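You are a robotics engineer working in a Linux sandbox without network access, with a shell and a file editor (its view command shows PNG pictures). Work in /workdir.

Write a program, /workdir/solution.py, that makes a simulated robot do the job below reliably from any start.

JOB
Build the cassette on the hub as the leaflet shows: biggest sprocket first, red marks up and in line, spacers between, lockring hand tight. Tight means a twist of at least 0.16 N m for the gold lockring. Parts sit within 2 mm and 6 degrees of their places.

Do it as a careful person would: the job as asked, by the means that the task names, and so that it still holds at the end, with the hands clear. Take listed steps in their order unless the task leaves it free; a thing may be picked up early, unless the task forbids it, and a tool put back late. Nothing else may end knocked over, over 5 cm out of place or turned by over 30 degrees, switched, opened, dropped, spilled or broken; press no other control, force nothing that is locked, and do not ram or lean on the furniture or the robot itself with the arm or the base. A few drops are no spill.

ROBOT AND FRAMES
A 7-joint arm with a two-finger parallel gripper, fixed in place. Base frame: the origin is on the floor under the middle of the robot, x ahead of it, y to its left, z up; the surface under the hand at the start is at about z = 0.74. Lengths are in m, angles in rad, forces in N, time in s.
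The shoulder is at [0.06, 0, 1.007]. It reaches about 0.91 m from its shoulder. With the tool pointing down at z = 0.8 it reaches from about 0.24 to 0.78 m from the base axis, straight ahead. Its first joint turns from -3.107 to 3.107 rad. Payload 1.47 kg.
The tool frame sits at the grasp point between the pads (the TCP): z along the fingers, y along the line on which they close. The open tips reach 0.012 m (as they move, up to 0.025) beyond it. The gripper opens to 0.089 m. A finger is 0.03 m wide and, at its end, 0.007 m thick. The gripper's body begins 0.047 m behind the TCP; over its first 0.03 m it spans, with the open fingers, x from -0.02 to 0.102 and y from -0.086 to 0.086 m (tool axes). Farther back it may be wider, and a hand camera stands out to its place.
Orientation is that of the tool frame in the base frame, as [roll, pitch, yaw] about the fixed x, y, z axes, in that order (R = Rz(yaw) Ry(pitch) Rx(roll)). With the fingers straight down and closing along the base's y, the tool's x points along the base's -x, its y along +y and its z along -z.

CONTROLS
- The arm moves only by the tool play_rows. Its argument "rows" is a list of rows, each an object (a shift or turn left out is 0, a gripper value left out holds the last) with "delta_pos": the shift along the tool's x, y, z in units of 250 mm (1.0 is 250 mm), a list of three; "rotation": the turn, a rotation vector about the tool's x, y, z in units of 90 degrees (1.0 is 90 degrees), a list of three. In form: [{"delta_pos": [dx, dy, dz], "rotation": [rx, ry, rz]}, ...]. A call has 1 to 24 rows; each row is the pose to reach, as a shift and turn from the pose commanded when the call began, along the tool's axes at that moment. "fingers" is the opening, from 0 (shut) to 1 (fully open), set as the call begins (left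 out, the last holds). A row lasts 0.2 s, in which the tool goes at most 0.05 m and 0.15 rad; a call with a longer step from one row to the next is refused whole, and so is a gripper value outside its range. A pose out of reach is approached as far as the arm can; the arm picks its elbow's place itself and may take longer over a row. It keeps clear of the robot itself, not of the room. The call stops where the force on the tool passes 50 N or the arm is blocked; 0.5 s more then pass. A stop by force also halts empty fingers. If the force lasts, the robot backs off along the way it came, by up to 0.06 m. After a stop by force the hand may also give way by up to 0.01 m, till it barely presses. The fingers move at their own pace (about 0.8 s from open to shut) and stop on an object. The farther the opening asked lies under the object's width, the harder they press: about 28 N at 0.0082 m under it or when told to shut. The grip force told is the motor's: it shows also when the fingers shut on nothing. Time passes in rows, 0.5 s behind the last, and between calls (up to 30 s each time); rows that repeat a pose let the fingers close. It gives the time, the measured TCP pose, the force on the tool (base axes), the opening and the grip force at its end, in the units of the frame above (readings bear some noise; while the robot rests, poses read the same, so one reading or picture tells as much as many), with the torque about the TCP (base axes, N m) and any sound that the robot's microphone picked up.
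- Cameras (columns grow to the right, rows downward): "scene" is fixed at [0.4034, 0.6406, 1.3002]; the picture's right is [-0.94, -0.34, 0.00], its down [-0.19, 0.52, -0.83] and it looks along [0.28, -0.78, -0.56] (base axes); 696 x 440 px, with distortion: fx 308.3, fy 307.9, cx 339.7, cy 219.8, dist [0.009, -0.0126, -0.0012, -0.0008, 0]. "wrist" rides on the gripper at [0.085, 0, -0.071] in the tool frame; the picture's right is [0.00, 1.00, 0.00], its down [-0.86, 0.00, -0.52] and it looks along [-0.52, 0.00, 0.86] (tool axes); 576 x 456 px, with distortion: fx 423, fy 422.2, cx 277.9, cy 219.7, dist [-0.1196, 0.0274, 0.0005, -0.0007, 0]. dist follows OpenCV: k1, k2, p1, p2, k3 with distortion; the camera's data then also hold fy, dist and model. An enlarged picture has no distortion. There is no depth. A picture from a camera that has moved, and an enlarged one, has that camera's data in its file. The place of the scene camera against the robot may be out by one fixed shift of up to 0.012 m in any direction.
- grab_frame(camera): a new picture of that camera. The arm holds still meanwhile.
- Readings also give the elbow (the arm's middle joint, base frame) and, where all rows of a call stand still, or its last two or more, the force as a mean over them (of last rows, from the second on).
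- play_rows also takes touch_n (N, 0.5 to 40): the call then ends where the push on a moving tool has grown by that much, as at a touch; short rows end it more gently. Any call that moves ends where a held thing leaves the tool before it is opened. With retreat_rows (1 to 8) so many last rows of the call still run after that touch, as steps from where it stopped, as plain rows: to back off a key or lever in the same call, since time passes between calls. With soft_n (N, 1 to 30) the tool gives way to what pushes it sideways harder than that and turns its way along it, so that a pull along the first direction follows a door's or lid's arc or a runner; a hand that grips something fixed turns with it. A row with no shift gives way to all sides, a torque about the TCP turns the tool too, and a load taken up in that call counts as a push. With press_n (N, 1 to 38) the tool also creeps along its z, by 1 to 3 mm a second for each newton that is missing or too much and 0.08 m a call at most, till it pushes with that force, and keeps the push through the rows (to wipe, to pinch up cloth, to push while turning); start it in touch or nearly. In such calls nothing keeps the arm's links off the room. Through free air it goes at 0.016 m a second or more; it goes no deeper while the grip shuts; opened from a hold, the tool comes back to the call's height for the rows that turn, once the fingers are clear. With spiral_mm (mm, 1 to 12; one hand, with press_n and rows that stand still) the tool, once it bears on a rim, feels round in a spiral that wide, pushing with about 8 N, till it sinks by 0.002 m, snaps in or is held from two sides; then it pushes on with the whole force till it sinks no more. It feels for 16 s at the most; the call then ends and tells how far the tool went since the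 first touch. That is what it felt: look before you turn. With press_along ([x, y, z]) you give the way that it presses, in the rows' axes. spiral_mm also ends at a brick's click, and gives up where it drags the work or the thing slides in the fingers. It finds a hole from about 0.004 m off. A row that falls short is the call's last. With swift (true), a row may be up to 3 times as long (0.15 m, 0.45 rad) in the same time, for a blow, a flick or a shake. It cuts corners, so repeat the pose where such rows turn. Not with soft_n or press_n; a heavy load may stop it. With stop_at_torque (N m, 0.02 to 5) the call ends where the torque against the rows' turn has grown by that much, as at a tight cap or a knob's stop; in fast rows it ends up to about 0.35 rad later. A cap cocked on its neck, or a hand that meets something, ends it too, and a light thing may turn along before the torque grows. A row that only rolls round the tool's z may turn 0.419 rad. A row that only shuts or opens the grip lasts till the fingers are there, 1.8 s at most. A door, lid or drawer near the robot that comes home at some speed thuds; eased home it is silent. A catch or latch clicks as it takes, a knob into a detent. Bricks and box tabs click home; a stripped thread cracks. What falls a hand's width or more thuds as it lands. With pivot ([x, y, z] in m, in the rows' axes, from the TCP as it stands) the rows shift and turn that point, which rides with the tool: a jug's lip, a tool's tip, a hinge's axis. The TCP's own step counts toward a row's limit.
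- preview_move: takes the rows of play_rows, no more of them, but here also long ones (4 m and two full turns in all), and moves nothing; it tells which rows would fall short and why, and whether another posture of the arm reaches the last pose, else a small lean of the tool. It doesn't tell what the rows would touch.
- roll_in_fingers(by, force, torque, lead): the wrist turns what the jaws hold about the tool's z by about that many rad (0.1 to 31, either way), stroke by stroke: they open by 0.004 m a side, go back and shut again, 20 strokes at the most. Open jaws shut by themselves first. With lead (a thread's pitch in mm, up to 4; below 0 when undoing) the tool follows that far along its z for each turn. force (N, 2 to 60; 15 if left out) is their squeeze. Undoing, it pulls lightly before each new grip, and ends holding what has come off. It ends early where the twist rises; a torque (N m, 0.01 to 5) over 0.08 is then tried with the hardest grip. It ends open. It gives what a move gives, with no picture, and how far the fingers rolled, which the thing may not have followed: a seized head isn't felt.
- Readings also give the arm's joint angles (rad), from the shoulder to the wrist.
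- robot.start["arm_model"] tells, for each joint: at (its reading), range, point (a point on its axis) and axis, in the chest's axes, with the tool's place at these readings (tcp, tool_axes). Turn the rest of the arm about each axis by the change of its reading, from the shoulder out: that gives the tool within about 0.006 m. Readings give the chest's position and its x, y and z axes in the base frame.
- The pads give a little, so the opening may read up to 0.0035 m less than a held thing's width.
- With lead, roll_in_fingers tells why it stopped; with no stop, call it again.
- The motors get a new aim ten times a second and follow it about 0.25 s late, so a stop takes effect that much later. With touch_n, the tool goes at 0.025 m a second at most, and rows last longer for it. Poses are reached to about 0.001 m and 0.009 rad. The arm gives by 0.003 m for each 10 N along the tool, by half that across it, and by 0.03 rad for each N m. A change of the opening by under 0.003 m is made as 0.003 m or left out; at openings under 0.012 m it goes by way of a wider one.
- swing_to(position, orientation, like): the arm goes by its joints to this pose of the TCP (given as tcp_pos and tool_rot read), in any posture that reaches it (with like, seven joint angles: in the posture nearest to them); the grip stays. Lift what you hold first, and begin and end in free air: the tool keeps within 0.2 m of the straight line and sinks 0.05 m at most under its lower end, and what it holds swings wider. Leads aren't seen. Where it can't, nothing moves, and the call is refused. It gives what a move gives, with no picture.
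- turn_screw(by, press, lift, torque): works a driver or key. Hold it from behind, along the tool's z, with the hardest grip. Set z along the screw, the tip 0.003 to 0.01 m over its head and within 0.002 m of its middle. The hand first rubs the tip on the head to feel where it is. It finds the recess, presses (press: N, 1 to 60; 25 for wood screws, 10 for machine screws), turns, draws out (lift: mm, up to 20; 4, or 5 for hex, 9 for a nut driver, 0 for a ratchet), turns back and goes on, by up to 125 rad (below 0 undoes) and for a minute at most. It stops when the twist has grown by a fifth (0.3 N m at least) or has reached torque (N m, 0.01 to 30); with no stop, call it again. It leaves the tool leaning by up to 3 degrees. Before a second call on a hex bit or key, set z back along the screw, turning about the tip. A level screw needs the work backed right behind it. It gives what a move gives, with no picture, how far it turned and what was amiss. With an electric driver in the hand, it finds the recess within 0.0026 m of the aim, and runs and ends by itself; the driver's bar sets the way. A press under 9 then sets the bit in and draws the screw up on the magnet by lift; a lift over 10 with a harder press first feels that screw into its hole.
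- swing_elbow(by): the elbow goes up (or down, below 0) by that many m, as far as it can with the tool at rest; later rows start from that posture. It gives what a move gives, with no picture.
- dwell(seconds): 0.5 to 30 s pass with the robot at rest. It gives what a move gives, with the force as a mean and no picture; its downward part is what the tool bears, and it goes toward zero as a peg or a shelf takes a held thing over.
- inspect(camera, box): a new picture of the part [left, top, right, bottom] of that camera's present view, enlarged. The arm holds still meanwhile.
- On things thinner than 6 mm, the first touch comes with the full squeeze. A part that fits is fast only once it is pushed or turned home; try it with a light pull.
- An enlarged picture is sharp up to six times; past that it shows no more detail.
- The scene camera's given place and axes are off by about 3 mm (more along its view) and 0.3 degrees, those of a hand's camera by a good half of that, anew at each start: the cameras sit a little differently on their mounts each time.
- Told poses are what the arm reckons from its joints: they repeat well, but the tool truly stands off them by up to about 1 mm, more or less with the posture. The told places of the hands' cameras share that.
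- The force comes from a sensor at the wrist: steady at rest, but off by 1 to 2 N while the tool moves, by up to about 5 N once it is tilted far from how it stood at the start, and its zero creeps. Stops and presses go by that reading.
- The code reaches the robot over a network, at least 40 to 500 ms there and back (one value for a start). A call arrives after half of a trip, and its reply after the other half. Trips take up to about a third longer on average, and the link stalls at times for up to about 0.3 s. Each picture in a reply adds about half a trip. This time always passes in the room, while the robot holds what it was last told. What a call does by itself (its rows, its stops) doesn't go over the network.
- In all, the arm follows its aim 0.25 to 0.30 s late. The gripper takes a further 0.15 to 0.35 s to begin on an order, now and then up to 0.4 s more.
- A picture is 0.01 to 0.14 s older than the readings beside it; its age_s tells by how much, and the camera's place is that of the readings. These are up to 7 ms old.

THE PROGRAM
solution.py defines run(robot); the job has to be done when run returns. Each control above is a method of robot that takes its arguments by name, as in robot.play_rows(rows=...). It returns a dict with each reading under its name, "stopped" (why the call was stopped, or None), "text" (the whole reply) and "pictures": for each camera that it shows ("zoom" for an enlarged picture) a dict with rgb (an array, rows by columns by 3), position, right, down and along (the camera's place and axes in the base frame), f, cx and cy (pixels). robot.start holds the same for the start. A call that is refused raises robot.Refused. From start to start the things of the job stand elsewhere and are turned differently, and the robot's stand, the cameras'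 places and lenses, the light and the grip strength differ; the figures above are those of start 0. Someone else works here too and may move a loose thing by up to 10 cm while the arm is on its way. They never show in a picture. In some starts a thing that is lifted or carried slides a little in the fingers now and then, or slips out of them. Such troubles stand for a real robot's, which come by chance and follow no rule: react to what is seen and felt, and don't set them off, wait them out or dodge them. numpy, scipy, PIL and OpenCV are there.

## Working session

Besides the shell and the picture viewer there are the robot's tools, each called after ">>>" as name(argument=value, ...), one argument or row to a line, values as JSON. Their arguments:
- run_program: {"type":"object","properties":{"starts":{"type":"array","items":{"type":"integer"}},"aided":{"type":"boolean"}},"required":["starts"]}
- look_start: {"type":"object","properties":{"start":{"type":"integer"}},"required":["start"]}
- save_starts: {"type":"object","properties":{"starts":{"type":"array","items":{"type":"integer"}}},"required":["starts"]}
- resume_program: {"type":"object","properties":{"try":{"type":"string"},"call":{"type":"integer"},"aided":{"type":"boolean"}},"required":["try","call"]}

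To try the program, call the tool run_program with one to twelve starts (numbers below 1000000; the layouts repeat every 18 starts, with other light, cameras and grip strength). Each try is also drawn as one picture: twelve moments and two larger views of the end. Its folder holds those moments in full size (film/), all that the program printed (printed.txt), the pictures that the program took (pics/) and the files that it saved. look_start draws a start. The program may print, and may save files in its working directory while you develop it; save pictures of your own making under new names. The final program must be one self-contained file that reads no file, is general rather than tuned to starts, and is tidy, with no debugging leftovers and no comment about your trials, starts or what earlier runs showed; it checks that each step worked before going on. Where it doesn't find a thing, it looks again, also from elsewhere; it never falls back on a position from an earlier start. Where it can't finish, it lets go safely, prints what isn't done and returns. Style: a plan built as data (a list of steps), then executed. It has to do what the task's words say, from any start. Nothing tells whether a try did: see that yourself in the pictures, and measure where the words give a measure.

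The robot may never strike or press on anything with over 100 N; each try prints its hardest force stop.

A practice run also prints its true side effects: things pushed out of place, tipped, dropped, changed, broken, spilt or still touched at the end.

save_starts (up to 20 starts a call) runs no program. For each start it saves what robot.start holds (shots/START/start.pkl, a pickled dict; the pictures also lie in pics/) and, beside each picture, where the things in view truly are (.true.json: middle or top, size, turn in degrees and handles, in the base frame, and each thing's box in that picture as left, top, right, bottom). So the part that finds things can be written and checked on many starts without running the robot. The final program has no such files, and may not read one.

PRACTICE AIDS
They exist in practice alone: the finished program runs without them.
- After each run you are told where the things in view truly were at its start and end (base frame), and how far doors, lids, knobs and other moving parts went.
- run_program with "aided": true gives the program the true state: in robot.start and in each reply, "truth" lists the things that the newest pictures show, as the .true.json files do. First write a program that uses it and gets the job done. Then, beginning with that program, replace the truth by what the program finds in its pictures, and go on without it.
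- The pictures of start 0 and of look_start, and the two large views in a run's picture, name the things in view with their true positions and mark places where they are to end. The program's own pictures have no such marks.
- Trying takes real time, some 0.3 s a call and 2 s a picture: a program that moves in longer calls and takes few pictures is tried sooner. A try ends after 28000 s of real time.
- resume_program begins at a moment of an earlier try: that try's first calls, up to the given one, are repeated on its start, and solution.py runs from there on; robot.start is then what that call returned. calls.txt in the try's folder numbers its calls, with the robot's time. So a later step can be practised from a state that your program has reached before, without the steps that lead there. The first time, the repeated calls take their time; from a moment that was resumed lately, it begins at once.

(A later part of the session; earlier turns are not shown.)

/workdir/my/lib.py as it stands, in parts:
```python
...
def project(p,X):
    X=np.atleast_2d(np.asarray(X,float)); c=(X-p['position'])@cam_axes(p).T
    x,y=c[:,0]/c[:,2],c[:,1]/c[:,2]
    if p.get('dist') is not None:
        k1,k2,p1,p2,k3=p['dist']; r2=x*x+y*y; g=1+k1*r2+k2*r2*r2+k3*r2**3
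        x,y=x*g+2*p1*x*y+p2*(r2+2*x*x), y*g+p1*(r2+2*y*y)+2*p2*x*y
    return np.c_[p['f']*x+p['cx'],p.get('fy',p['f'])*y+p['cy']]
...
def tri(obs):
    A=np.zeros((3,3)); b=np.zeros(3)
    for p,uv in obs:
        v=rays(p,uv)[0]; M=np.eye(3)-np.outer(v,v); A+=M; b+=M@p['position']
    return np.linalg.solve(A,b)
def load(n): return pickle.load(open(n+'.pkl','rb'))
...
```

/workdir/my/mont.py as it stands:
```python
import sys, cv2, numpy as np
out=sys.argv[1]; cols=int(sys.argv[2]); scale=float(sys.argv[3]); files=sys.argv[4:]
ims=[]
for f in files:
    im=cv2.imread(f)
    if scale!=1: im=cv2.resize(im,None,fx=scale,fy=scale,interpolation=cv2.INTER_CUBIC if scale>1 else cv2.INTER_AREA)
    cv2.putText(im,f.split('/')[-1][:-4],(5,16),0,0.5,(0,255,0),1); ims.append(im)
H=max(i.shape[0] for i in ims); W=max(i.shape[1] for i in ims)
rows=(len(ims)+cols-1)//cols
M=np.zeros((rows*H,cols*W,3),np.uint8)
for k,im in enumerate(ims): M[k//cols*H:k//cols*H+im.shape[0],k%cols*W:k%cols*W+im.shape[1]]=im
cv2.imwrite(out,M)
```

```bash
cd /workdir; cut -c1-230 runs/005_start0/printed.txt | grep -v "note: \[\"stopped in row"
```

```text
swing t 5.5 p [0.4504, -0.1996, 1.0494] rot [3.14, -0.002, 1.574] F [0.0, 0.1, 0.0] T [-0.02, 0.0, 0.0] w 0.0888 g 0.0 q [-0.49, -0.141, 0.014, 1.958, 0.003, 1.323, -2.049] None
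clock: 5.5
tcp_pos: [0.4504, -0.1996, 1.0494]
tool_rot: [3.14, -0.002, 1.574]
force: [0.0, 0.1, 0.0]
torque: [-0.02, 0.0, 0.0]
gripper_width: 0.0888
grasp_force: 0.0
joint angles: [-0.49, -0.141, 0.014, 1.958, 0.003, 1.323, -2.049]
elbow: [0.0702, -0.004, 1.304]
chest position: [0.0, -0.0001, 1.0071]
chest axes: [[1.0, 0.0, 0.0], [0.0, 1.0, 0.0], [0.0, 0.0, 1.0]]
  aim [ 0.554 -0.419  0.92 ] t 8.6 p [0.5532, -0.4194, 0.9218] rot [3.14, 0.0, 1.572] F [0.0, -0.1, -0.2] T [0.02, 0.01, -0.01] w 0.0888 g 0.1 q [-0.653, 0.665, -0.08, 1.236, 0.054, 1.243, -2.306] None
hub0 t 8.6 p [0.5532, -0.4194, 0.9218] rot [3.14, 0.0, 1.572] F [0.0, -0.1, -0.2] T [0.02, 0.01, -0.01] w 0.0888 g 0.1 q [-0.653, 0.665, -0.08, 1.236, 0.054, 1.243, -2.306] None
  aim [ 0.554 -0.339  0.9  ] t 11.7 p [0.5536, -0.34, 0.8999] rot [-3.135, 0.002, 1.569] F [0.1, 0.0, 0.0] T [-0.01, 0.02, -0.01] w 0.0888 g 0.1 q [-0.552, 0.497, -0.063, 1.564, 0.028, 1.086, -2.189] None
hub1 t 11.7 p [0.5536, -0.34, 0.8999] rot [-3.135, 0.002, 1.569] F [0.1, 0.0, 0.0] T [-0.01, 0.02, -0.01] w 0.0888 g 0.1 q [-0.552, 0.497, -0.063, 1.564, 0.028, 1.086, -2.189] None
  aim [ 0.604 -0.379  0.92 ] t 14.9 p [0.604, -0.379, 0.9199] rot [3.14, 0.0, 1.569] F [0.1, -0.1, 0.0] T [0.01, 0.02, -0.01] w 0.0888 g 0.1 q [-0.576, 0.74, -0.054, 1.115, 0.04, 1.286, -2.197] None
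hub2 t 14.9 p [0.604, -0.379, 0.9199] rot [3.14, 0.0, 1.569] F [0.1, -0.1, 0.0] T [0.01, 0.02, -0.01] w 0.0888 g 0.1 q [-0.576, 0.74, -0.054, 1.115, 0.04, 1.286, -2.197] None
  aim [ 0.504 -0.379  0.92 ] t 18.3 p [0.5041, -0.3791, 0.9195] rot [3.14, -0.002, 1.569] F [0.0, 0.2, 0.0] T [-0.03, 0.0, -0.01] w 0.0888 g 0.1 q [-0.646, 0.421, -0.073, 1.621, 0.037, 1.1, -2.299] None
hub3 t 18.3 p [0.5041, -0.3791, 0.9195] rot [3.14, -0.002, 1.569] F [0.0, 0.2, 0.0] T [-0.03, 0.0, -0.01] w 0.0888 g 0.1 q [-0.646, 0.421, -0.073, 1.621, 0.037, 1.1, -2.299] None
  aim [ 0.554 -0.399  0.885] t 21.5 p [0.5539, -0.3993, 0.8847] rot [-3.141, 0.002, 1.571] F [0.1, 0.1, 0.2] T [-0.02, 0.01, -0.01] w 0.0888 g 0.1 q [-0.604, 0.641, -0.105, 1.382, 0.068, 1.119, -2.288] None
hub4 t 21.5 p [0.5539, -0.3993, 0.8847] rot [-3.141, 0.002, 1.571] F [0.1, 0.1, 0.2] T [-0.02, 0.01, -0.01] w 0.0888 g 0.1 q [-0.604, 0.641, -0.105, 1.382, 0.068, 1.119, -2.288] None
  aim [ 0.554 -0.339  0.878] t 23.9 p [0.553, -0.3383, 0.8781] rot [3.141, 0.003, 1.571] F [-0.2, -0.3, -0.1] T [0.05, -0.01, -0.01] w 0.0888 g 0.0 q [-0.527, 0.511, -0.091, 1.611, 0.049, 1.021, -2.201] None
hub5 t 23.9 p [0.553, -0.3383, 0.8781] rot [3.141, 0.003, 1.571] F [-0.2, -0.3, -0.1] T [0.05, -0.01, -0.01] w 0.0888 g 0.0 q [-0.527, 0.511, -0.091, 1.611, 0.049, 1.021, -2.201] None
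0.0002 [ 0.0011 -0.0002  0.0002] [3.141, 0.002, 1.571]
0.0002 [ 0.001  -0.0003  0.0002] [3.141, 0.002, 1.571]
0.0002 [ 0.001  -0.0003  0.0002] [3.141, 0.002, 1.571]
-0.0002 [ 0.001  -0.0003  0.0002] [3.141, 0.002, 1.571]
-0.0002 [ 0.001  -0.0003  0.0002] [3.141, 0.002, 1.571]
-0.0002 [ 0.001  -0.0003  0.0002] [3.141, 0.002, 1.571]
0.0005 [ 0.001  -0.0003  0.0002] [3.141, 0.002, 1.571]
-0.0005 [ 0.001  -0.0003  0.0002] [3.141, 0.002, 1.571]
0.001 [ 0.001  -0.0003  0.0002] [3.141, 0.002, 1.571]
-0.001 [ 0.001  -0.0003  0.0002] [3.141, 0.002, 1.571]
0.0002 [ 0.001  -0.0003  0.0002] [3.141, 0.002, 1.571]
0.0002 [ 0.001  -0.0003  0.0002] [3.141, 0.002, 1.571]
-0.0002 [ 0.001  -0.0003  0.0002] [3.141, 0.002, 1.571]
-0.0002 [ 0.001  -0.0003  0.0002] [3.141, 0.002, 1.571]
0.0005 [ 0.001  -0.0003  0.0002] [3.141, 0.002, 1.571]
-0.0005 [ 0.001  -0.0003  0.0002] [3.141, 0.002, 1.571]
0.003 [ 0.001  -0.0003  0.0002] [3.141, 0.002, 1.571]
0.003 [ 0.001  -0.0004  0.0002] [-3.141, 0.002, 1.579]
-0.003 [ 0.001  -0.0003  0.0002] [-3.141, 0.002, 1.579]
-0.003 [ 0.0011 -0.0003  0.0002] [3.141, 0.002, 1.571]
0.01 [ 0.001  -0.0004  0.0002] [-3.141, 0.002, 1.579]
-0.01 [ 0.0011 -0.0003  0.0002] [3.141, 0.002, 1.571]
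dwell t 50.7 p [0.554, -0.3387, 0.8783] rot [3.141, 0.002, 1.571] F [-0.1, 0.1, 0.0] T [-0.02, -0.02, -0.01] w 0.0888 g 0.1 q [-0.529, 0.515, -0.089, 1.604, 0.049, 1.025, -2.201] None
lock0 t 58.5 p [0.439, -0.4903, 0.8301] rot [3.142, 0.002, 1.574] F [0.1, 0.3, 0.1] T [-0.04, 0.01, 0.0] w 0.0888 g 0.0 q [-0.803, 0.651, -0.14, 1.534, 0.101, 0.963, -2.546] None
lock1 t 61.1 p [0.4391, -0.4195, 0.8199] rot [3.142, 0.002, 1.574] F [0.1, 0.1, -0.1] T [-0.02, 0.01, 0.0] w 0.0888 g 0.1 q [-0.721, 0.494, -0.129, 1.822, 0.08, 0.829, -2.463] None
lock2 t 63.4 p [0.3986, -0.46, 0.829] rot [-3.141, 0.0, 1.569] F [0.3, 0.3, -0.1] T [-0.05, 0.04, 0.0] w 0.0888 g 0.0 q [-0.81, 0.497, -0.145, 1.785, 0.093, 0.864, -2.566] None
sp0 t 70.8 p [0.3625, -0.3699, 0.841] rot [-3.136, 0.004, 1.574] F [-0.2, 0.0, -0.1] T [0.0, -0.03, -0.01] w 0.0888 g 0.1 q [-0.738, 0.204, -0.147, 2.182, 0.033, 0.757, -2.482] None
sp1 t 73.9 p [0.3614, -0.3001, 0.8309] rot [3.138, -0.002, 1.574] F [-0.1, 0.0, 0.1] T [0.0, -0.01, -0.01] w 0.0888 g 0.2 q [-0.672, 0.073, -0.112, 2.389, 0.019, 0.677, -2.374] None
sp2 t 76.6 p [0.3217, -0.341, 0.8409] rot [3.141, 0.002, 1.566] F [0.1, 0.0, 0.1] T [-0.01, 0.02, -0.01] w 0.0888 g 0.1 q [-0.74, 0.065, -0.176, 2.365, 0.016, 0.712, -2.492] None
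s110 t 83.1 p [0.5161, -0.2287, 0.8483] rot [-3.14, -0.005, 1.569] F [0.1, 0.2, -0.2] T [-0.04, 0.01, -0.01] w 0.0888 g 0.1 q [-0.501, 0.284, 0.037, 2.042, -0.009, 0.82, -2.028] None
s111 t 86.3 p [0.5159, -0.1615, 0.8357] rot [3.14, 0.0, 1.573] F [0.1, 0.1, 0.1] T [-0.02, 0.01, -0.01] w 0.0888 g 0.1 q [-0.417, 0.23, 0.079, 2.164, -0.026, 0.747, -1.894] None
s112 t 89.5 p [0.5553, -0.1989, 0.8477] rot [3.14, 0.0, 1.573] F [0.0, 0.1, 0.0] T [-0.02, 0.0, -0.01] w 0.0888 g 0.1 q [-0.44, 0.351, 0.063, 1.948, -0.03, 0.841, -1.934] None
s150 t 95.7 p [0.4269, -0.1279, 0.8469] rot [-3.136, 0.002, 1.565] F [0.1, -0.2, 0.0] T [0.01, 0.01, -0.01] w 0.0888 g 0.1 q [-0.4, -0.072, 0.066, 2.503, 0.002, 0.714, -1.901] None
s151 t 98.2 p [0.4255, -0.0575, 0.8371] rot [3.14, 0.0, 1.575] F [0.0, -0.1, -0.2] T [0.02, 0.01, -0.01] w 0.0888 g 0.0 q [-0.309, -0.112, 0.154, 2.583, 0.028, 0.668, -1.752] None
s152 t 101.6 p [0.4653, -0.0976, 0.847] rot [3.14, 0.0, 1.567] F [-0.1, 0.3, -0.1] T [-0.05, -0.01, -0.01] w 0.0888 g 0.0 q [-0.346, 0.01, 0.11, 2.409, 0.0, 0.721, -1.803] None
s210 t 108.7 p [0.326, -0.0284, 0.8473] rot [-3.136, 0.0, 1.576] F [0.3, 0.0, -0.2] T [-0.02, 0.03, -0.01] w 0.0888 g 0.1 q [-0.281, -0.531, 0.199, 2.894, 0.141, 0.778, -1.789] None
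s211 t 111.1 p [0.3255, 0.0428, 0.8364] rot [3.14, 0.007, 1.567] F [0.0, 0.1, 0.2] T [-0.01, 0.0, -0.01] w 0.0888 g 0.1 q [-0.136, -0.511, 0.346, 2.908, 0.239, 0.733, -1.578] None
s212 t 113.6 p [0.3669, 0.0011, 0.8472] rot [3.141, -0.006, 1.567] F [-0.1, 0.3, -0.2] T [-0.06, -0.01, -0.01] w 0.0888 g 0.1 q [-0.241, -0.37, 0.257, 2.777, 0.148, 0.73, -1.677] None
grip 1.0 t 119.1 p [0.4195, 0.1698, 0.7798] rot [-3.14, 0.0, 1.574] F [-0.1, 0.4, 0.0] T [-0.06, -0.01, -0.01] w 0.0888 g 0.0 q [-0.089, 0.152, 0.513, 2.512, -0.152, 0.503, -1.023] None
 touch t 125.0 p [0.4204, 0.1704, 0.7509] rot [3.14, -0.003, 1.571] F [0.0, 0.4, 0.5] T [-0.04, 0.0, -0.01] w 0.0888 g 0.1 q [-0.094, 0.257, 0.494, 2.506, -0.29, 0.424, -0.918] stopped in row 22: the force on the tool changed by a
 dwell t 126.4 p [0.4203, 0.1703, 0.7509] rot [3.14, -0.003, 1.571] F [0.0, 0.2, 0.3] T [-0.04, 0.02, -0.01] w 0.0888 g 0.0 q [-0.094, 0.255, 0.494, 2.506, -0.291, 0.422, -0.916] None
grip 0.9 t 129.0 p [0.4196, 0.1697, 0.7753] rot [3.138, 0.002, 1.571] F [0.0, 0.2, 0.1] T [-0.04, 0.01, -0.01] w 0.08 g 0.1 q [-0.129, 0.169, 0.548, 2.513, -0.195, 0.487, -0.984] None
 touch t 133.7 p [0.4203, 0.1698, 0.7544] rot [3.138, 0.002, 1.571] F [0.0, 0.1, 0.6] T [-0.02, 0.01, -0.01] w 0.08 g 0.0 q [-0.099, 0.244, 0.503, 2.506, -0.284, 0.433, -0.92] stopped in row 17: the force on the tool changed by as
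 dwell t 135.1 p [0.4203, 0.1698, 0.7544] rot [3.138, 0.002, 1.571] F [0.4, 0.4, 0.6] T [-0.04, 0.06, -0.02] w 0.08 g 0.4 q [-0.098, 0.243, 0.501, 2.508, -0.286, 0.433, -0.92] None
grip 0.8 t 137.8 p [0.4197, 0.1707, 0.7748] rot [-3.133, -0.004, 1.569] F [-0.1, 0.3, -0.2] T [-0.06, -0.02, -0.01] w 0.0708 g 0.1 q [-0.134, 0.178, 0.553, 2.503, -0.182, 0.501, -0.998] None
 touch t 142.1 p [0.4206, 0.1691, 0.7572] rot [-3.138, 0.0, 1.569] F [-0.3, 0.3, 0.7] T [-0.02, -0.01, -0.01] w 0.0708 g 0.0 q [-0.108, 0.236, 0.511, 2.505, -0.264, 0.447, -0.939] stopped in row 14: the force on the tool changed b
 dwell t 143.5 p [0.4203, 0.1702, 0.757] rot [-3.136, 0.0, 1.569] F [-0.1, 0.0, 0.2] T [-0.01, 0.0, -0.01] w 0.0708 g 0.0 q [-0.106, 0.237, 0.513, 2.503, -0.264, 0.449, -0.937] None
grip 0.7 t 146.0 p [0.4197, 0.17, 0.7747] rot [3.135, 0.005, 1.569] F [0.1, 0.1, 0.0] T [-0.02, 0.02, -0.01] w 0.0619 g 0.0 q [-0.124, 0.171, 0.545, 2.515, -0.206, 0.485, -0.972] None
 touch t 149.9 p [0.4201, 0.1701, 0.7592] rot [3.138, -0.004, 1.569] F [-0.2, 0.1, 0.7] T [-0.04, 0.03, -0.01] w 0.0619 g 0.2 q [-0.11, 0.225, 0.517, 2.512, -0.257, 0.443, -0.941] stopped in row 13: the force on the tool changed b
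 dwell t 151.3 p [0.4201, 0.1701, 0.7593] rot [3.138, -0.004, 1.569] F [-0.2, 0.3, 0.5] T [-0.05, 0.02, -0.01] w 0.0619 g 0.1 q [-0.11, 0.225, 0.517, 2.512, -0.257, 0.442, -0.941] None
grip 0.6 t 153.8 p [0.4204, 0.1701, 0.7748] rot [-3.136, 0.0, 1.578] F [0.0, 0.0, -0.2] T [0.0, 0.01, -0.01] w 0.0528 g 0.1 q [-0.133, 0.176, 0.552, 2.506, -0.19, 0.497, -0.998] None
 touch t 157.6 p [0.4205, 0.1696, 0.7608] rot [-3.141, 0.002, 1.571] F [0.2, 0.3, 0.3] T [-0.04, 0.03, -0.01] w 0.0528 g 0.1 q [-0.11, 0.222, 0.518, 2.506, -0.257, 0.456, -0.942] stopped in row 12: the force on the tool changed by
 dwell t 159.0 p [0.4206, 0.1696, 0.7609] rot [3.14, 0.004, 1.571] F [0.1, 0.2, 0.1] T [-0.04, 0.02, -0.01] w 0.0528 g 0.1 q [-0.108, 0.222, 0.517, 2.508, -0.257, 0.454, -0.941] None
grip 0.5 t 161.7 p [0.4191, 0.1702, 0.7751] rot [-3.141, -0.002, 1.571] F [0.0, 0.1, 0.1] T [-0.03, 0.0, -0.01] w 0.0439 g 0.1 q [-0.131, 0.169, 0.55, 2.513, -0.187, 0.489, -0.991] None
 touch t 165.4 p [0.4198, 0.1701, 0.7621] rot [-3.141, -0.002, 1.571] F [0.0, 0.2, 0.6] T [-0.05, 0.03, -0.01] w 0.0439 g 0.2 q [-0.113, 0.216, 0.524, 2.51, -0.243, 0.456, -0.953] stopped in row 11: the force on the tool changed b
 dwell t 166.8 p [0.4199, 0.1701, 0.7621] rot [-3.141, -0.002, 1.571] F [-0.2, 0.4, 0.2] T [-0.06, 0.0, -0.01] w 0.0439 g 0.6 q [-0.113, 0.216, 0.524, 2.51, -0.243, 0.456, -0.953] None
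grip 0.45 t 169.8 p [0.4202, 0.1699, 0.7746] rot [-3.141, -0.002, 1.571] F [0.1, 0.1, -0.2] T [-0.01, 0.02, -0.02] w 0.04 g 0.1 q [-0.131, 0.175, 0.548, 2.51, -0.19, 0.489, -0.991] None
 touch t 173.4 p [0.4202, 0.1703, 0.7628] rot [-3.141, -0.002, 1.571] F [0.1, 0.4, 0.4] T [-0.04, 0.03, -0.01] w 0.04 g 0.2 q [-0.113, 0.215, 0.524, 2.51, -0.241, 0.456, -0.953] stopped in row 11: the force on the tool changed by 
 dwell t 174.7 p [0.4203, 0.1702, 0.7628] rot [-3.141, -0.002, 1.571] F [0.0, 0.3, 0.2] T [-0.05, 0.03, -0.01] w 0.04 g 0.2 q [-0.113, 0.215, 0.524, 2.51, -0.241, 0.456, -0.953] None
grip 0.35 t 178.1 p [0.4187, 0.1694, 0.7742] rot [3.138, 0.007, 1.571] F [0.0, 0.3, -0.2] T [-0.05, 0.0, -0.01] w 0.0307 g 0.1 q [-0.122, 0.171, 0.543, 2.515, -0.204, 0.489, -0.976] None
 touch t 181.4 p [0.4195, 0.1703, 0.7635] rot [3.14, 0.007, 1.571] F [0.0, 0.2, 0.4] T [-0.05, 0.04, 0.0] w 0.0307 g 0.1 q [-0.106, 0.211, 0.52, 2.51, -0.251, 0.461, -0.941] stopped in row 9: the force on the tool changed by as mu
 dwell t 182.8 p [0.4195, 0.1703, 0.7635] rot [3.138, 0.007, 1.571] F [0.0, 0.4, 0.3] T [-0.06, 0.02, 0.0] w 0.0307 g 0.1 q [-0.106, 0.211, 0.52, 2.51, -0.251, 0.461, -0.939] None
grip 0.0 t 185.6 p [0.4196, 0.1694, 0.7747] rot [-3.138, -0.007, 1.571] F [0.2, 0.0, -0.2] T [-0.01, 0.03, -0.02] w 0.0 g 23.1 q [-0.136, 0.173, 0.552, 2.512, -0.178, 0.489, -1.005] None
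 touch t 189.1 p [0.42, 0.1695, 0.7629] rot [-3.138, -0.007, 1.571] F [-0.1, 0.4, 0.2] T [-0.04, -0.03, -0.01] w 0.0 g 22.7 q [-0.119, 0.213, 0.527, 2.512, -0.227, 0.456, -0.969] stopped in row 10: the force on the tool changed by
 dwell t 190.4 p [0.4199, 0.1694, 0.7629] rot [-3.138, -0.007, 1.571] F [0.1, 0.2, 0.2] T [-0.04, 0.01, -0.01] w 0.0 g 22.7 q [-0.119, 0.213, 0.527, 2.512, -0.227, 0.456, -0.969] None
```

```bash
cd /workdir; R=runs/005_start0; python3 my/mont.py my/m.png 3 1 $R/hub{0,1,2,3,4,5}z.png $R/hub4.png $R/hub5.png $R/fing45.png
```

```text
(no output)
```

View /workdir/my/m.png

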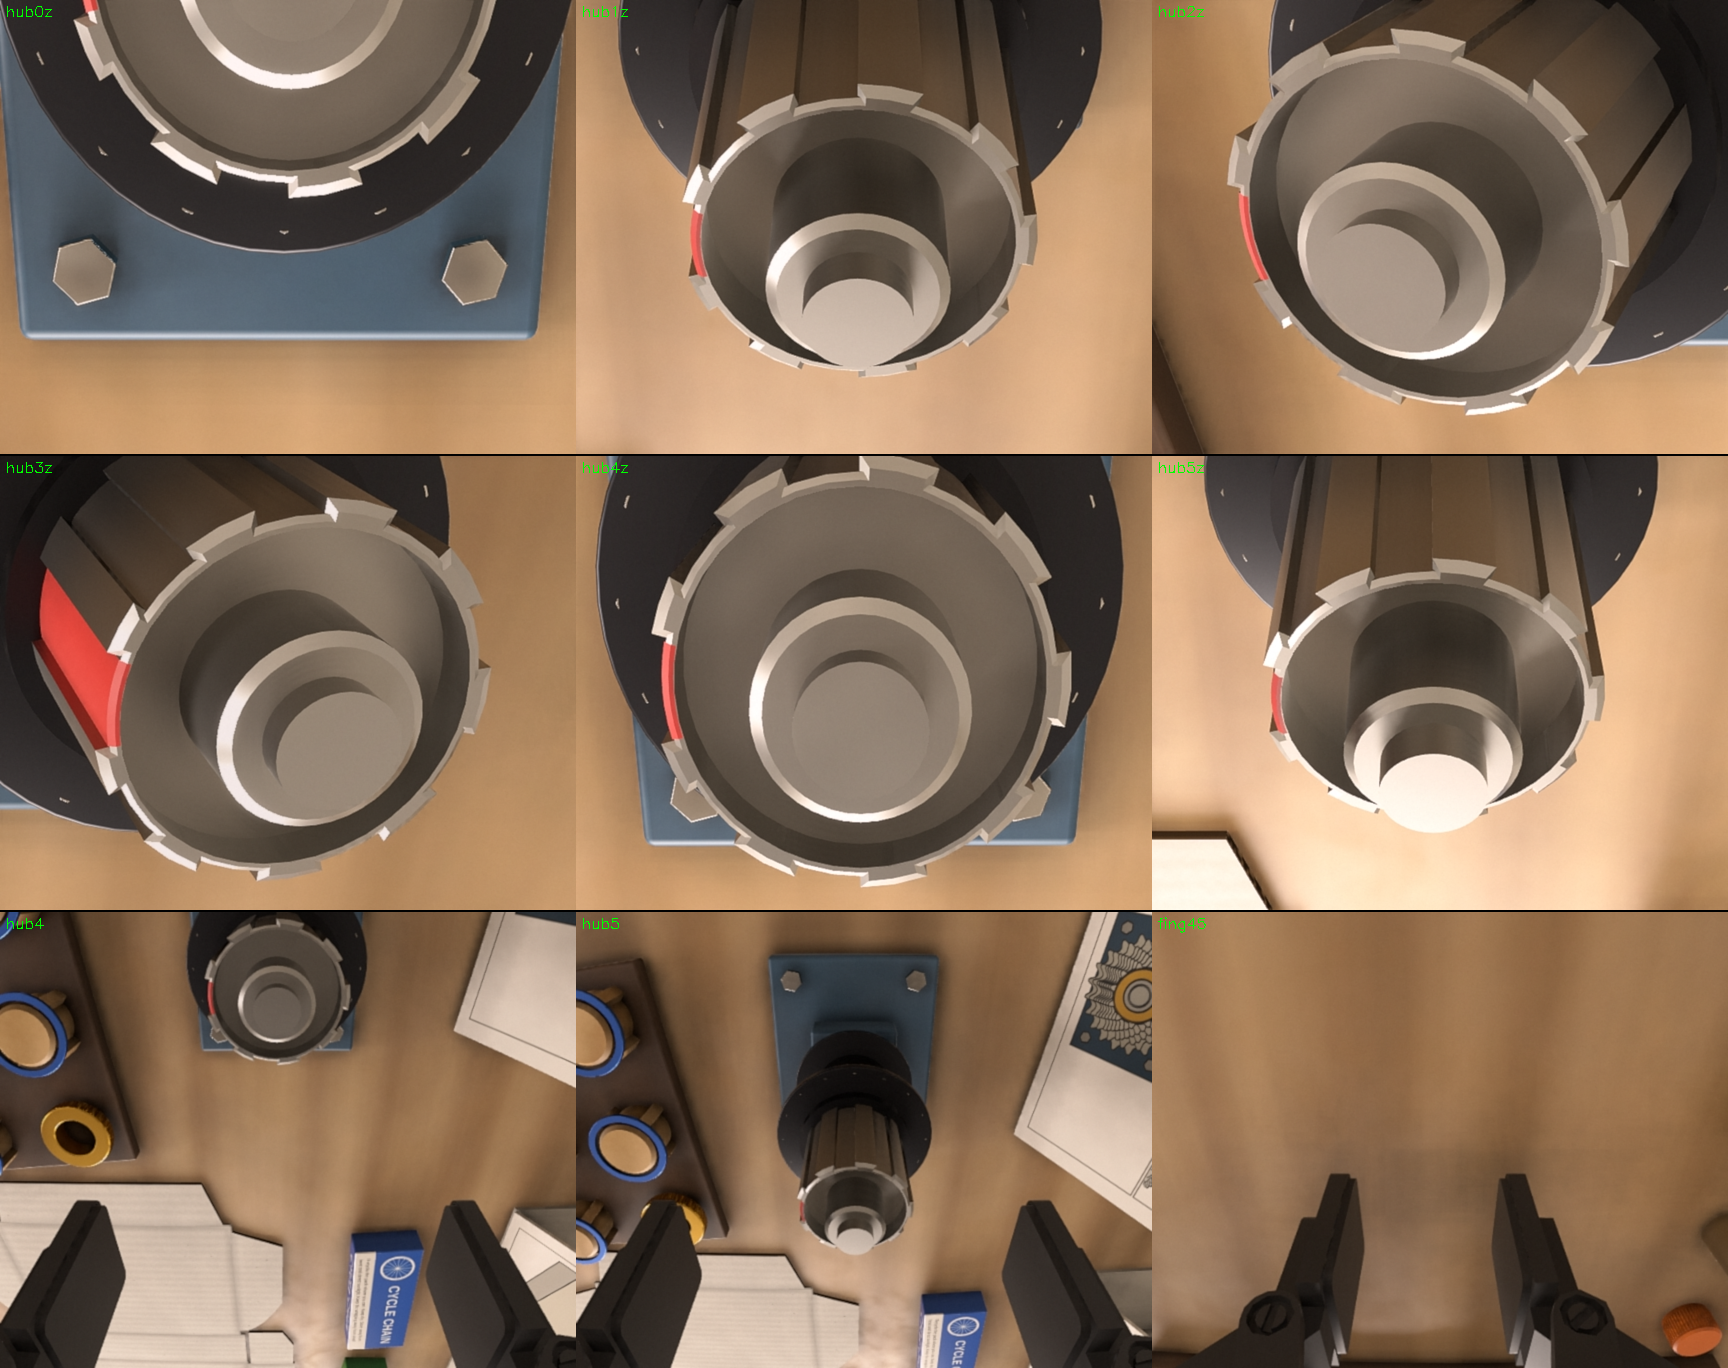

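```bash
cd /workdir; cat > my/geo.py <<'EOF'
import sys; sys.path.insert(0,'/workdir/my')
from lib import *
from scipy.optimize import least_squares
from scipy.ndimage import map_coordinates, gaussian_filter
def rectify(p,c,half,res,yaw=0):
    n=int(2*half/res); g=(np.arange(n)-(n-1)/2)*res
    X,Y=np.meshgrid(g,-g); cs,sn=np.cos(yaw),np.sin(yaw)
    P=np.c_[c[0]+cs*X.ravel()-sn*Y.ravel(),c[1]+sn*X.ravel()+cs*Y.ravel(),np.full(n*n,c[2])]
    uv=project(p,P).astype(np.float32).reshape(n,n,2)
    return cv2.remap(p['rgb'],uv[...,0],uv[...,1],cv2.INTER_CUBIC)
def polar(p,c,r0,r1,res=0.00002,n=1440):
    r=np.arange(r0,r1,res); a=np.arange(n)*2*np.pi/n
    A,Rr=np.meshgrid(a,r)
    P=np.c_[c[0]+Rr.ravel()*np.cos(A.ravel()),c[1]+Rr.ravel()*np.sin(A.ravel()),np.full(A.size,c[2])]
    uv=project(p,P).astype(np.float32).reshape(len(r),n,2)
    return cv2.remap(p['rgb'],uv[...,0],uv[...,1],cv2.INTER_CUBIC),r
def circle(c,r,n=120,a0=0,a1=2*np.pi):
    a=np.linspace(a0,a1,n,endpoint=False)
    return np.c_[c[0]+r*np.cos(a),c[1]+r*np.sin(a),np.full(n,c[2])],np.c_[-np.sin(a),np.cos(a),0*a]
def find_edges(p,P,T,w,thr=4):
    uv=project(p,P); t=project(p,P+T*1e-5)-uv; t/=np.linalg.norm(t,axis=1)[:,None]; nrm=np.c_[t[:,1],-t[:,0]]
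    s=np.arange(-w-1,w+1.01,0.5)
    q=uv[:,None,:]+s[None,:,None]*nrm[:,None,:]
    im=gaussian_filter(p['rgb'].astype(float),(0.8,0.8,0))
    pr=np.stack([map_coordinates(im[...,k],[q[...,1],q[...,0]],order=1,cval=np.nan) for k in range(3)],-1)
    g=np.linalg.norm(pr[:,2:]-pr[:,:-2],axis=2); g=np.nan_to_num(g); s=s[1:-1]
    i=np.clip(g.argmax(1),1,len(s)-2); k=np.arange(len(i)); a,b,c=g[k,i-1],g[k,i],g[k,i+1]
    off=s[i]+0.5*np.clip(0.5*(a-c)/np.minimum(a-2*b+c,-1e-9),-1,1)
    ok=(b>thr)&(b>=a)&(b>=c)&np.isfinite(pr).all((1,2))
    return uv+off[:,None]*nrm,nrm,ok
def fit(pics,model,x0,ws=(12,8,5,3,3),draw=None):
    x=np.array(x0,float)
    for w in ws:
        E=[find_edges(p,*model(x,i),w) for i,p in enumerate(pics)]
        def res(x): return np.concatenate([(((project(p,model(x,i)[0])-e)*n).sum(1))[ok] for i,(p,(e,n,ok)) in enumerate(zip(pics,E))])
        s=least_squares(res,x,loss='cauchy',f_scale=max(0.5,w/5),x_scale=1e-3); x=s.x
    r=res(x)
    if draw:
        ims=[]
        for i,p in enumerate(pics):
            im=cv2.resize(p['rgb'][:,:,::-1],(576,456)) if False else p['rgb'][:,:,::-1].copy()
            for u,v in project(p,model(x,i)[0]): cv2.circle(im,(int(round(u)),int(round(v))),1,(0,255,0),-1)
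            ims.append(cv2.copyMakeBorder(im,0,470-im.shape[0],0,600-im.shape[1],0))
        while len(ims)%3: ims.append(ims[0]*0)
        cv2.imwrite(draw,np.vstack([np.hstack(ims[k:k+3]) for k in range(0,len(ims),3)]))
    return x,np.median(abs(r)),len(r)
EOF
cat > my/g1.py <<'EOF'
from geo import *
R='/workdir/runs/005_start0/'
H=[load(R+f'hub{i}z') for i in range(1,6)]
ax=tri([(H[0],(858-576,322)),(H[1],(1374-1152,282)),(H[2],(347,753-456)),(H[3],(860-576,728-456)),(H[4],(1434-1152,793-456))]); print(ax)
x,m,n=fit(H,lambda x,i:circle(x[:3],x[3]),[*ax,0.005],ws=(6,4,3,3)); print('axle',x*1000,m,n); ax=x[:3]
for i,p in enumerate(H):
    y,m,n=fit([p],lambda y,i:circle(y[:3],x[3]),ax,ws=(3,3)); print(i,(y-ax)*1000,m,n)
cap=tri([(H[0],(858-576,290)),(H[1],(1398-1152,265)),(H[2],(322,733-456)),(H[3],(860-576,711-456))]); print(cap)
x,m,n=fit(H,lambda x,i:circle(x[:3],x[3]),[ax[0],ax[1],cap[2],0.0075],ws=(6,4,3,3),draw='/workdir/my/m.png'); print('cap',x*1000,m,n)
rim=tri([(H[1],(1428-1152,228)),(H[2],(295,697-456)),(H[3],(860-576,675-456))]); print(rim)
x,m,n=fit(H,lambda x,i:circle(x[:3],x[3]),[ax[0],ax[1],rim[2],0.0153],ws=(8,6,4,3,3),draw='/workdir/my/m.png'); print('rim',x*1000,m,n); rim=x
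for i,p in enumerate(H):
    y,m,n=fit([p],lambda y,i:circle(y[:3],x[3]),rim[:3],ws=(3,3)); print(i,(y-rim[:3])*1000,m,n)
ims=[]
for p in H:
    im,r=polar(p,rim[:3],0.014,0.019,0.00002,1800); im=im[:,:,::-1].copy()
    for k in range(0,250,50): cv2.line(im,(0,k),(30,k),(0,255,0),1)
    ims.append(im)
cv2.imwrite('/workdir/my/m2.png',np.vstack(ims))
EOF
cd my; python3 g1.py
```

```text
[ 0.55377021 -0.33758011  0.86794702]
axle [ 553.95052727 -338.12900263  867.46899725    5.2307865 ] 1.4959806831315712 275
0 [-0.36907507 -1.15840969 -0.98703284] 0.4446172933788277 89
1 [0.88862857 1.04589404 2.25940605] 0.6263622132180673 79
2 [-0.58439353  0.09527533  1.44591124] 0.474823449558305 71
3 [-1.64655647e-03 -8.30080317e-01 -4.06859605e+00] 0.11244590781763922 73
4 [-0.47803851 -3.19515332 -3.67171103] 0.11317483727133779 102
[ 0.55377946 -0.33785157  0.86295597]
cap [ 553.90188515 -338.21194576  863.51241885    7.79041625] 1.0698687783033698 369
[ 0.55391467 -0.33720983  0.85475971]
rim [ 553.80538002 -337.8653832   854.759893     15.21224286] 0.8777205249800302 382
0 [0.05138452 0.66915869 0.72903315] 1.1965416065447336 66
1 [-0.0699237  -0.00234161 -0.16602635] 0.2282523288597075 120
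2 [-0.52937182 -0.18922271  1.17973175] 0.5762368882899841 91
3 [ 0.08943844 -0.1781355  -0.14542405] 0.2177666576855345 120
4 [-0.39486739 -0.82314385 -0.52280812] 0.20919377349866786 82
```

View /workdir/my/m2.png

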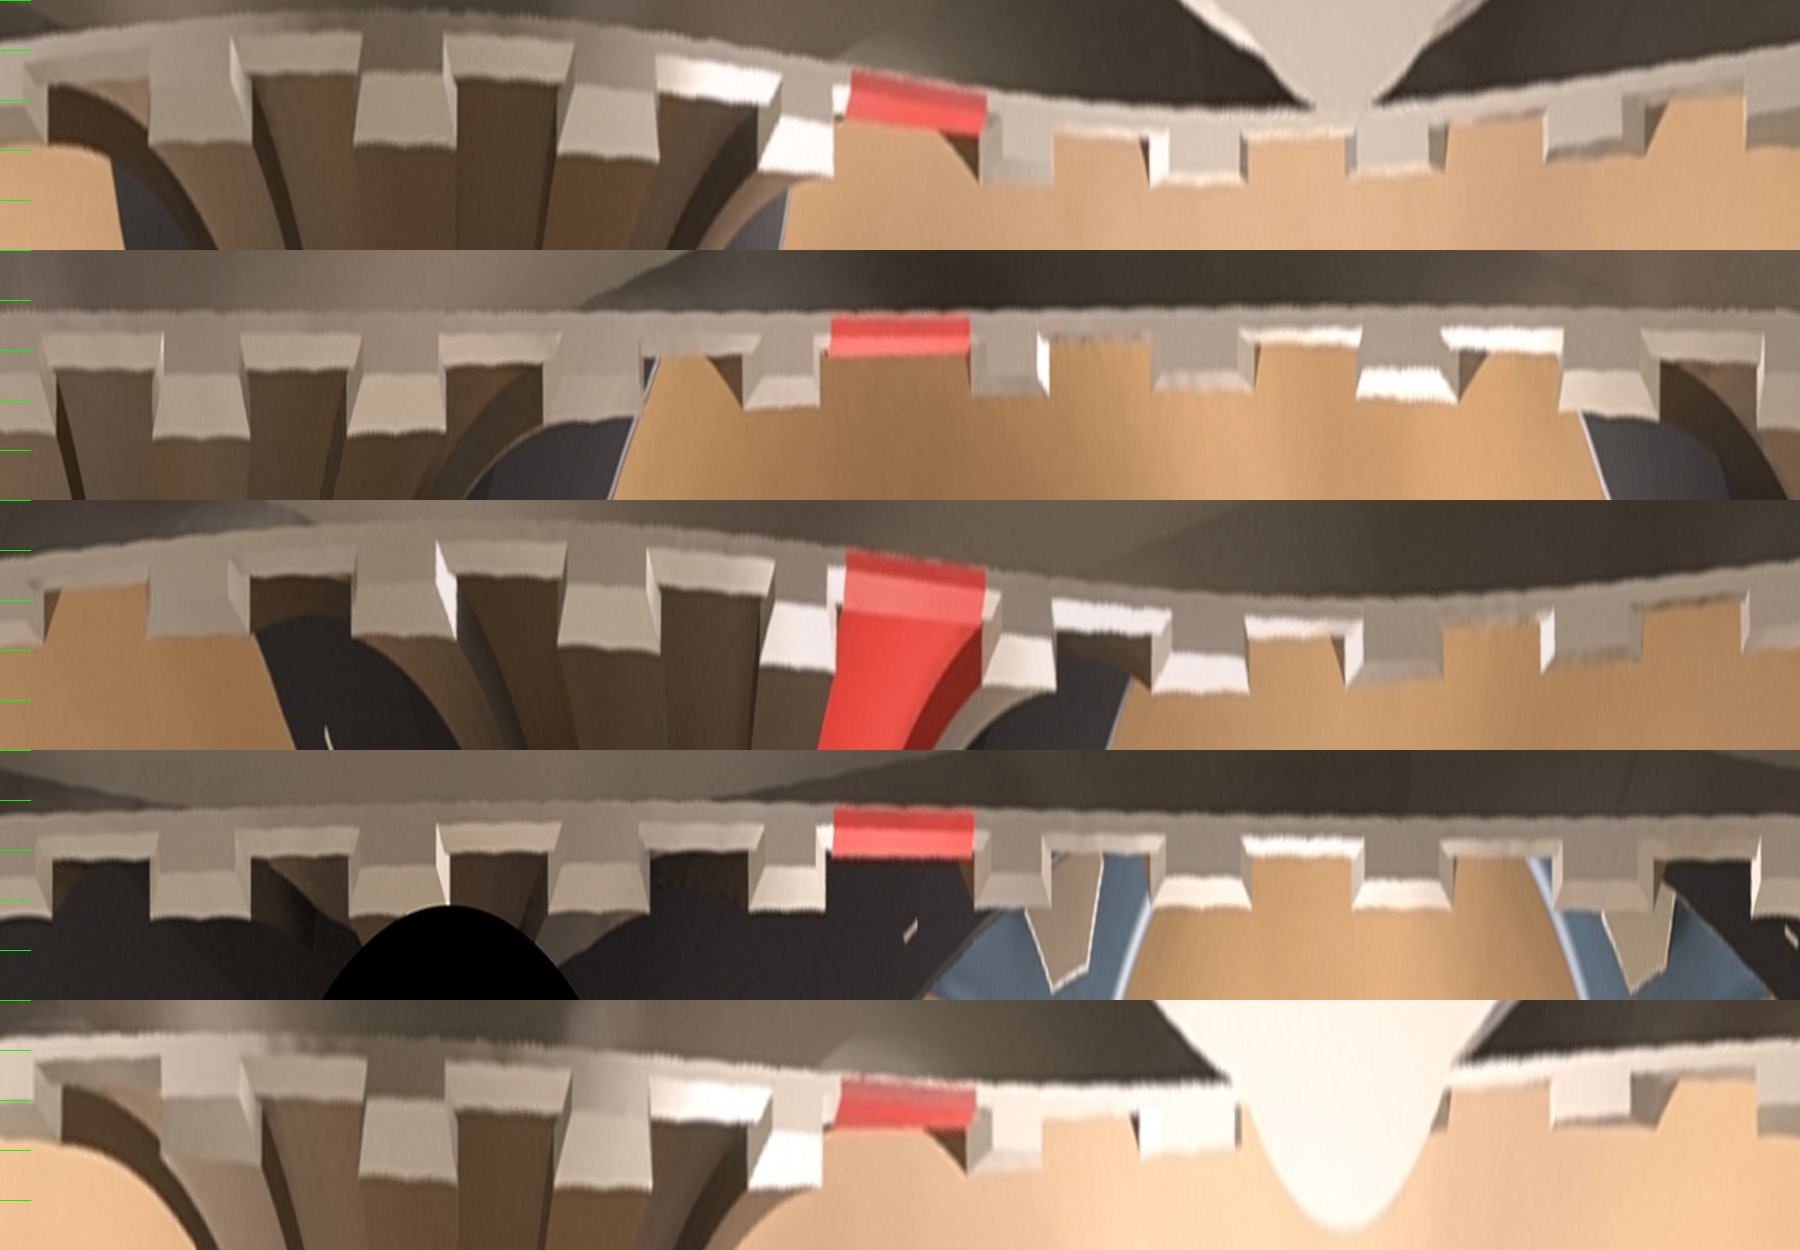

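```bash
cd /workdir; R=runs/005_start0; python3 my/mont.py my/m.png 3 1 $R/{lock,sp,s11,s21}{0,1,2}z.png; python3 - <<'EOF'
import sys; sys.path.insert(0,'my')
from lib import *
for i in range(6):
    a=load(f'runs/005_start0/hub{i}'); b=load(f'runs/005_start0/hub{i}z')
    print(a['position'],b['position'],a['along'],b['along'],a['right'],b['f'],b['cx'],b['cy'],b['rgb'].shape)
EOF
```

```text
[ 0.5531 -0.3347  0.9924] [ 0.5531 -0.3347  0.9923] [ 8.000e-04 -5.171e-01 -8.559e-01] [ 7.00e-04 -5.17e-01 -8.56e-01] [1.     0.0017 0.    ] 1577.6 275.3 852.4 (454, 576, 3)
[ 0.5547 -0.2552  0.9703] [ 0.5547 -0.2563  0.9702] [-0.0074 -0.519  -0.8548] [-0.0075 -0.5188 -0.8549] [ 1.     -0.0012 -0.008 ] 1462.6 283.9 134.9 (454, 576, 3)
[ 0.6043 -0.294   0.9905] [ 0.6043 -0.294   0.9905] [-6.000e-04 -5.166e-01 -8.563e-01] [-6.000e-04 -5.166e-01 -8.563e-01] [ 1.0e+00 -1.4e-03  2.0e-04] 1580.0 849.3 607.3 (454, 576, 3)
[ 0.5045 -0.2941  0.9905] [ 0.5045 -0.2941  0.9905] [-6.000e-04 -5.164e-01 -8.563e-01] [-6.000e-04 -5.164e-01 -8.563e-01] [ 1.0e+00 -1.4e-03  1.0e-04] 1575.8 -266.3 610.6 (454, 576, 3)
[ 0.5542 -0.3141  0.9552] [ 0.5543 -0.314   0.9552] [-0.0011 -0.519  -0.8548] [-0.0011 -0.5189 -0.8548] [ 1.0e+00 -3.0e-04 -1.2e-03] 1199.5 287.3 621.4 (454, 576, 3)
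[ 0.5532 -0.2537  0.9484] [ 0.5533 -0.2538  0.9485] [-0.0009 -0.519  -0.8548] [-0.0009 -0.5188 -0.8549] [ 1.e+00 -4.e-04 -8.e-04] 1235.8 278.2 13.9 (454, 576, 3)
```

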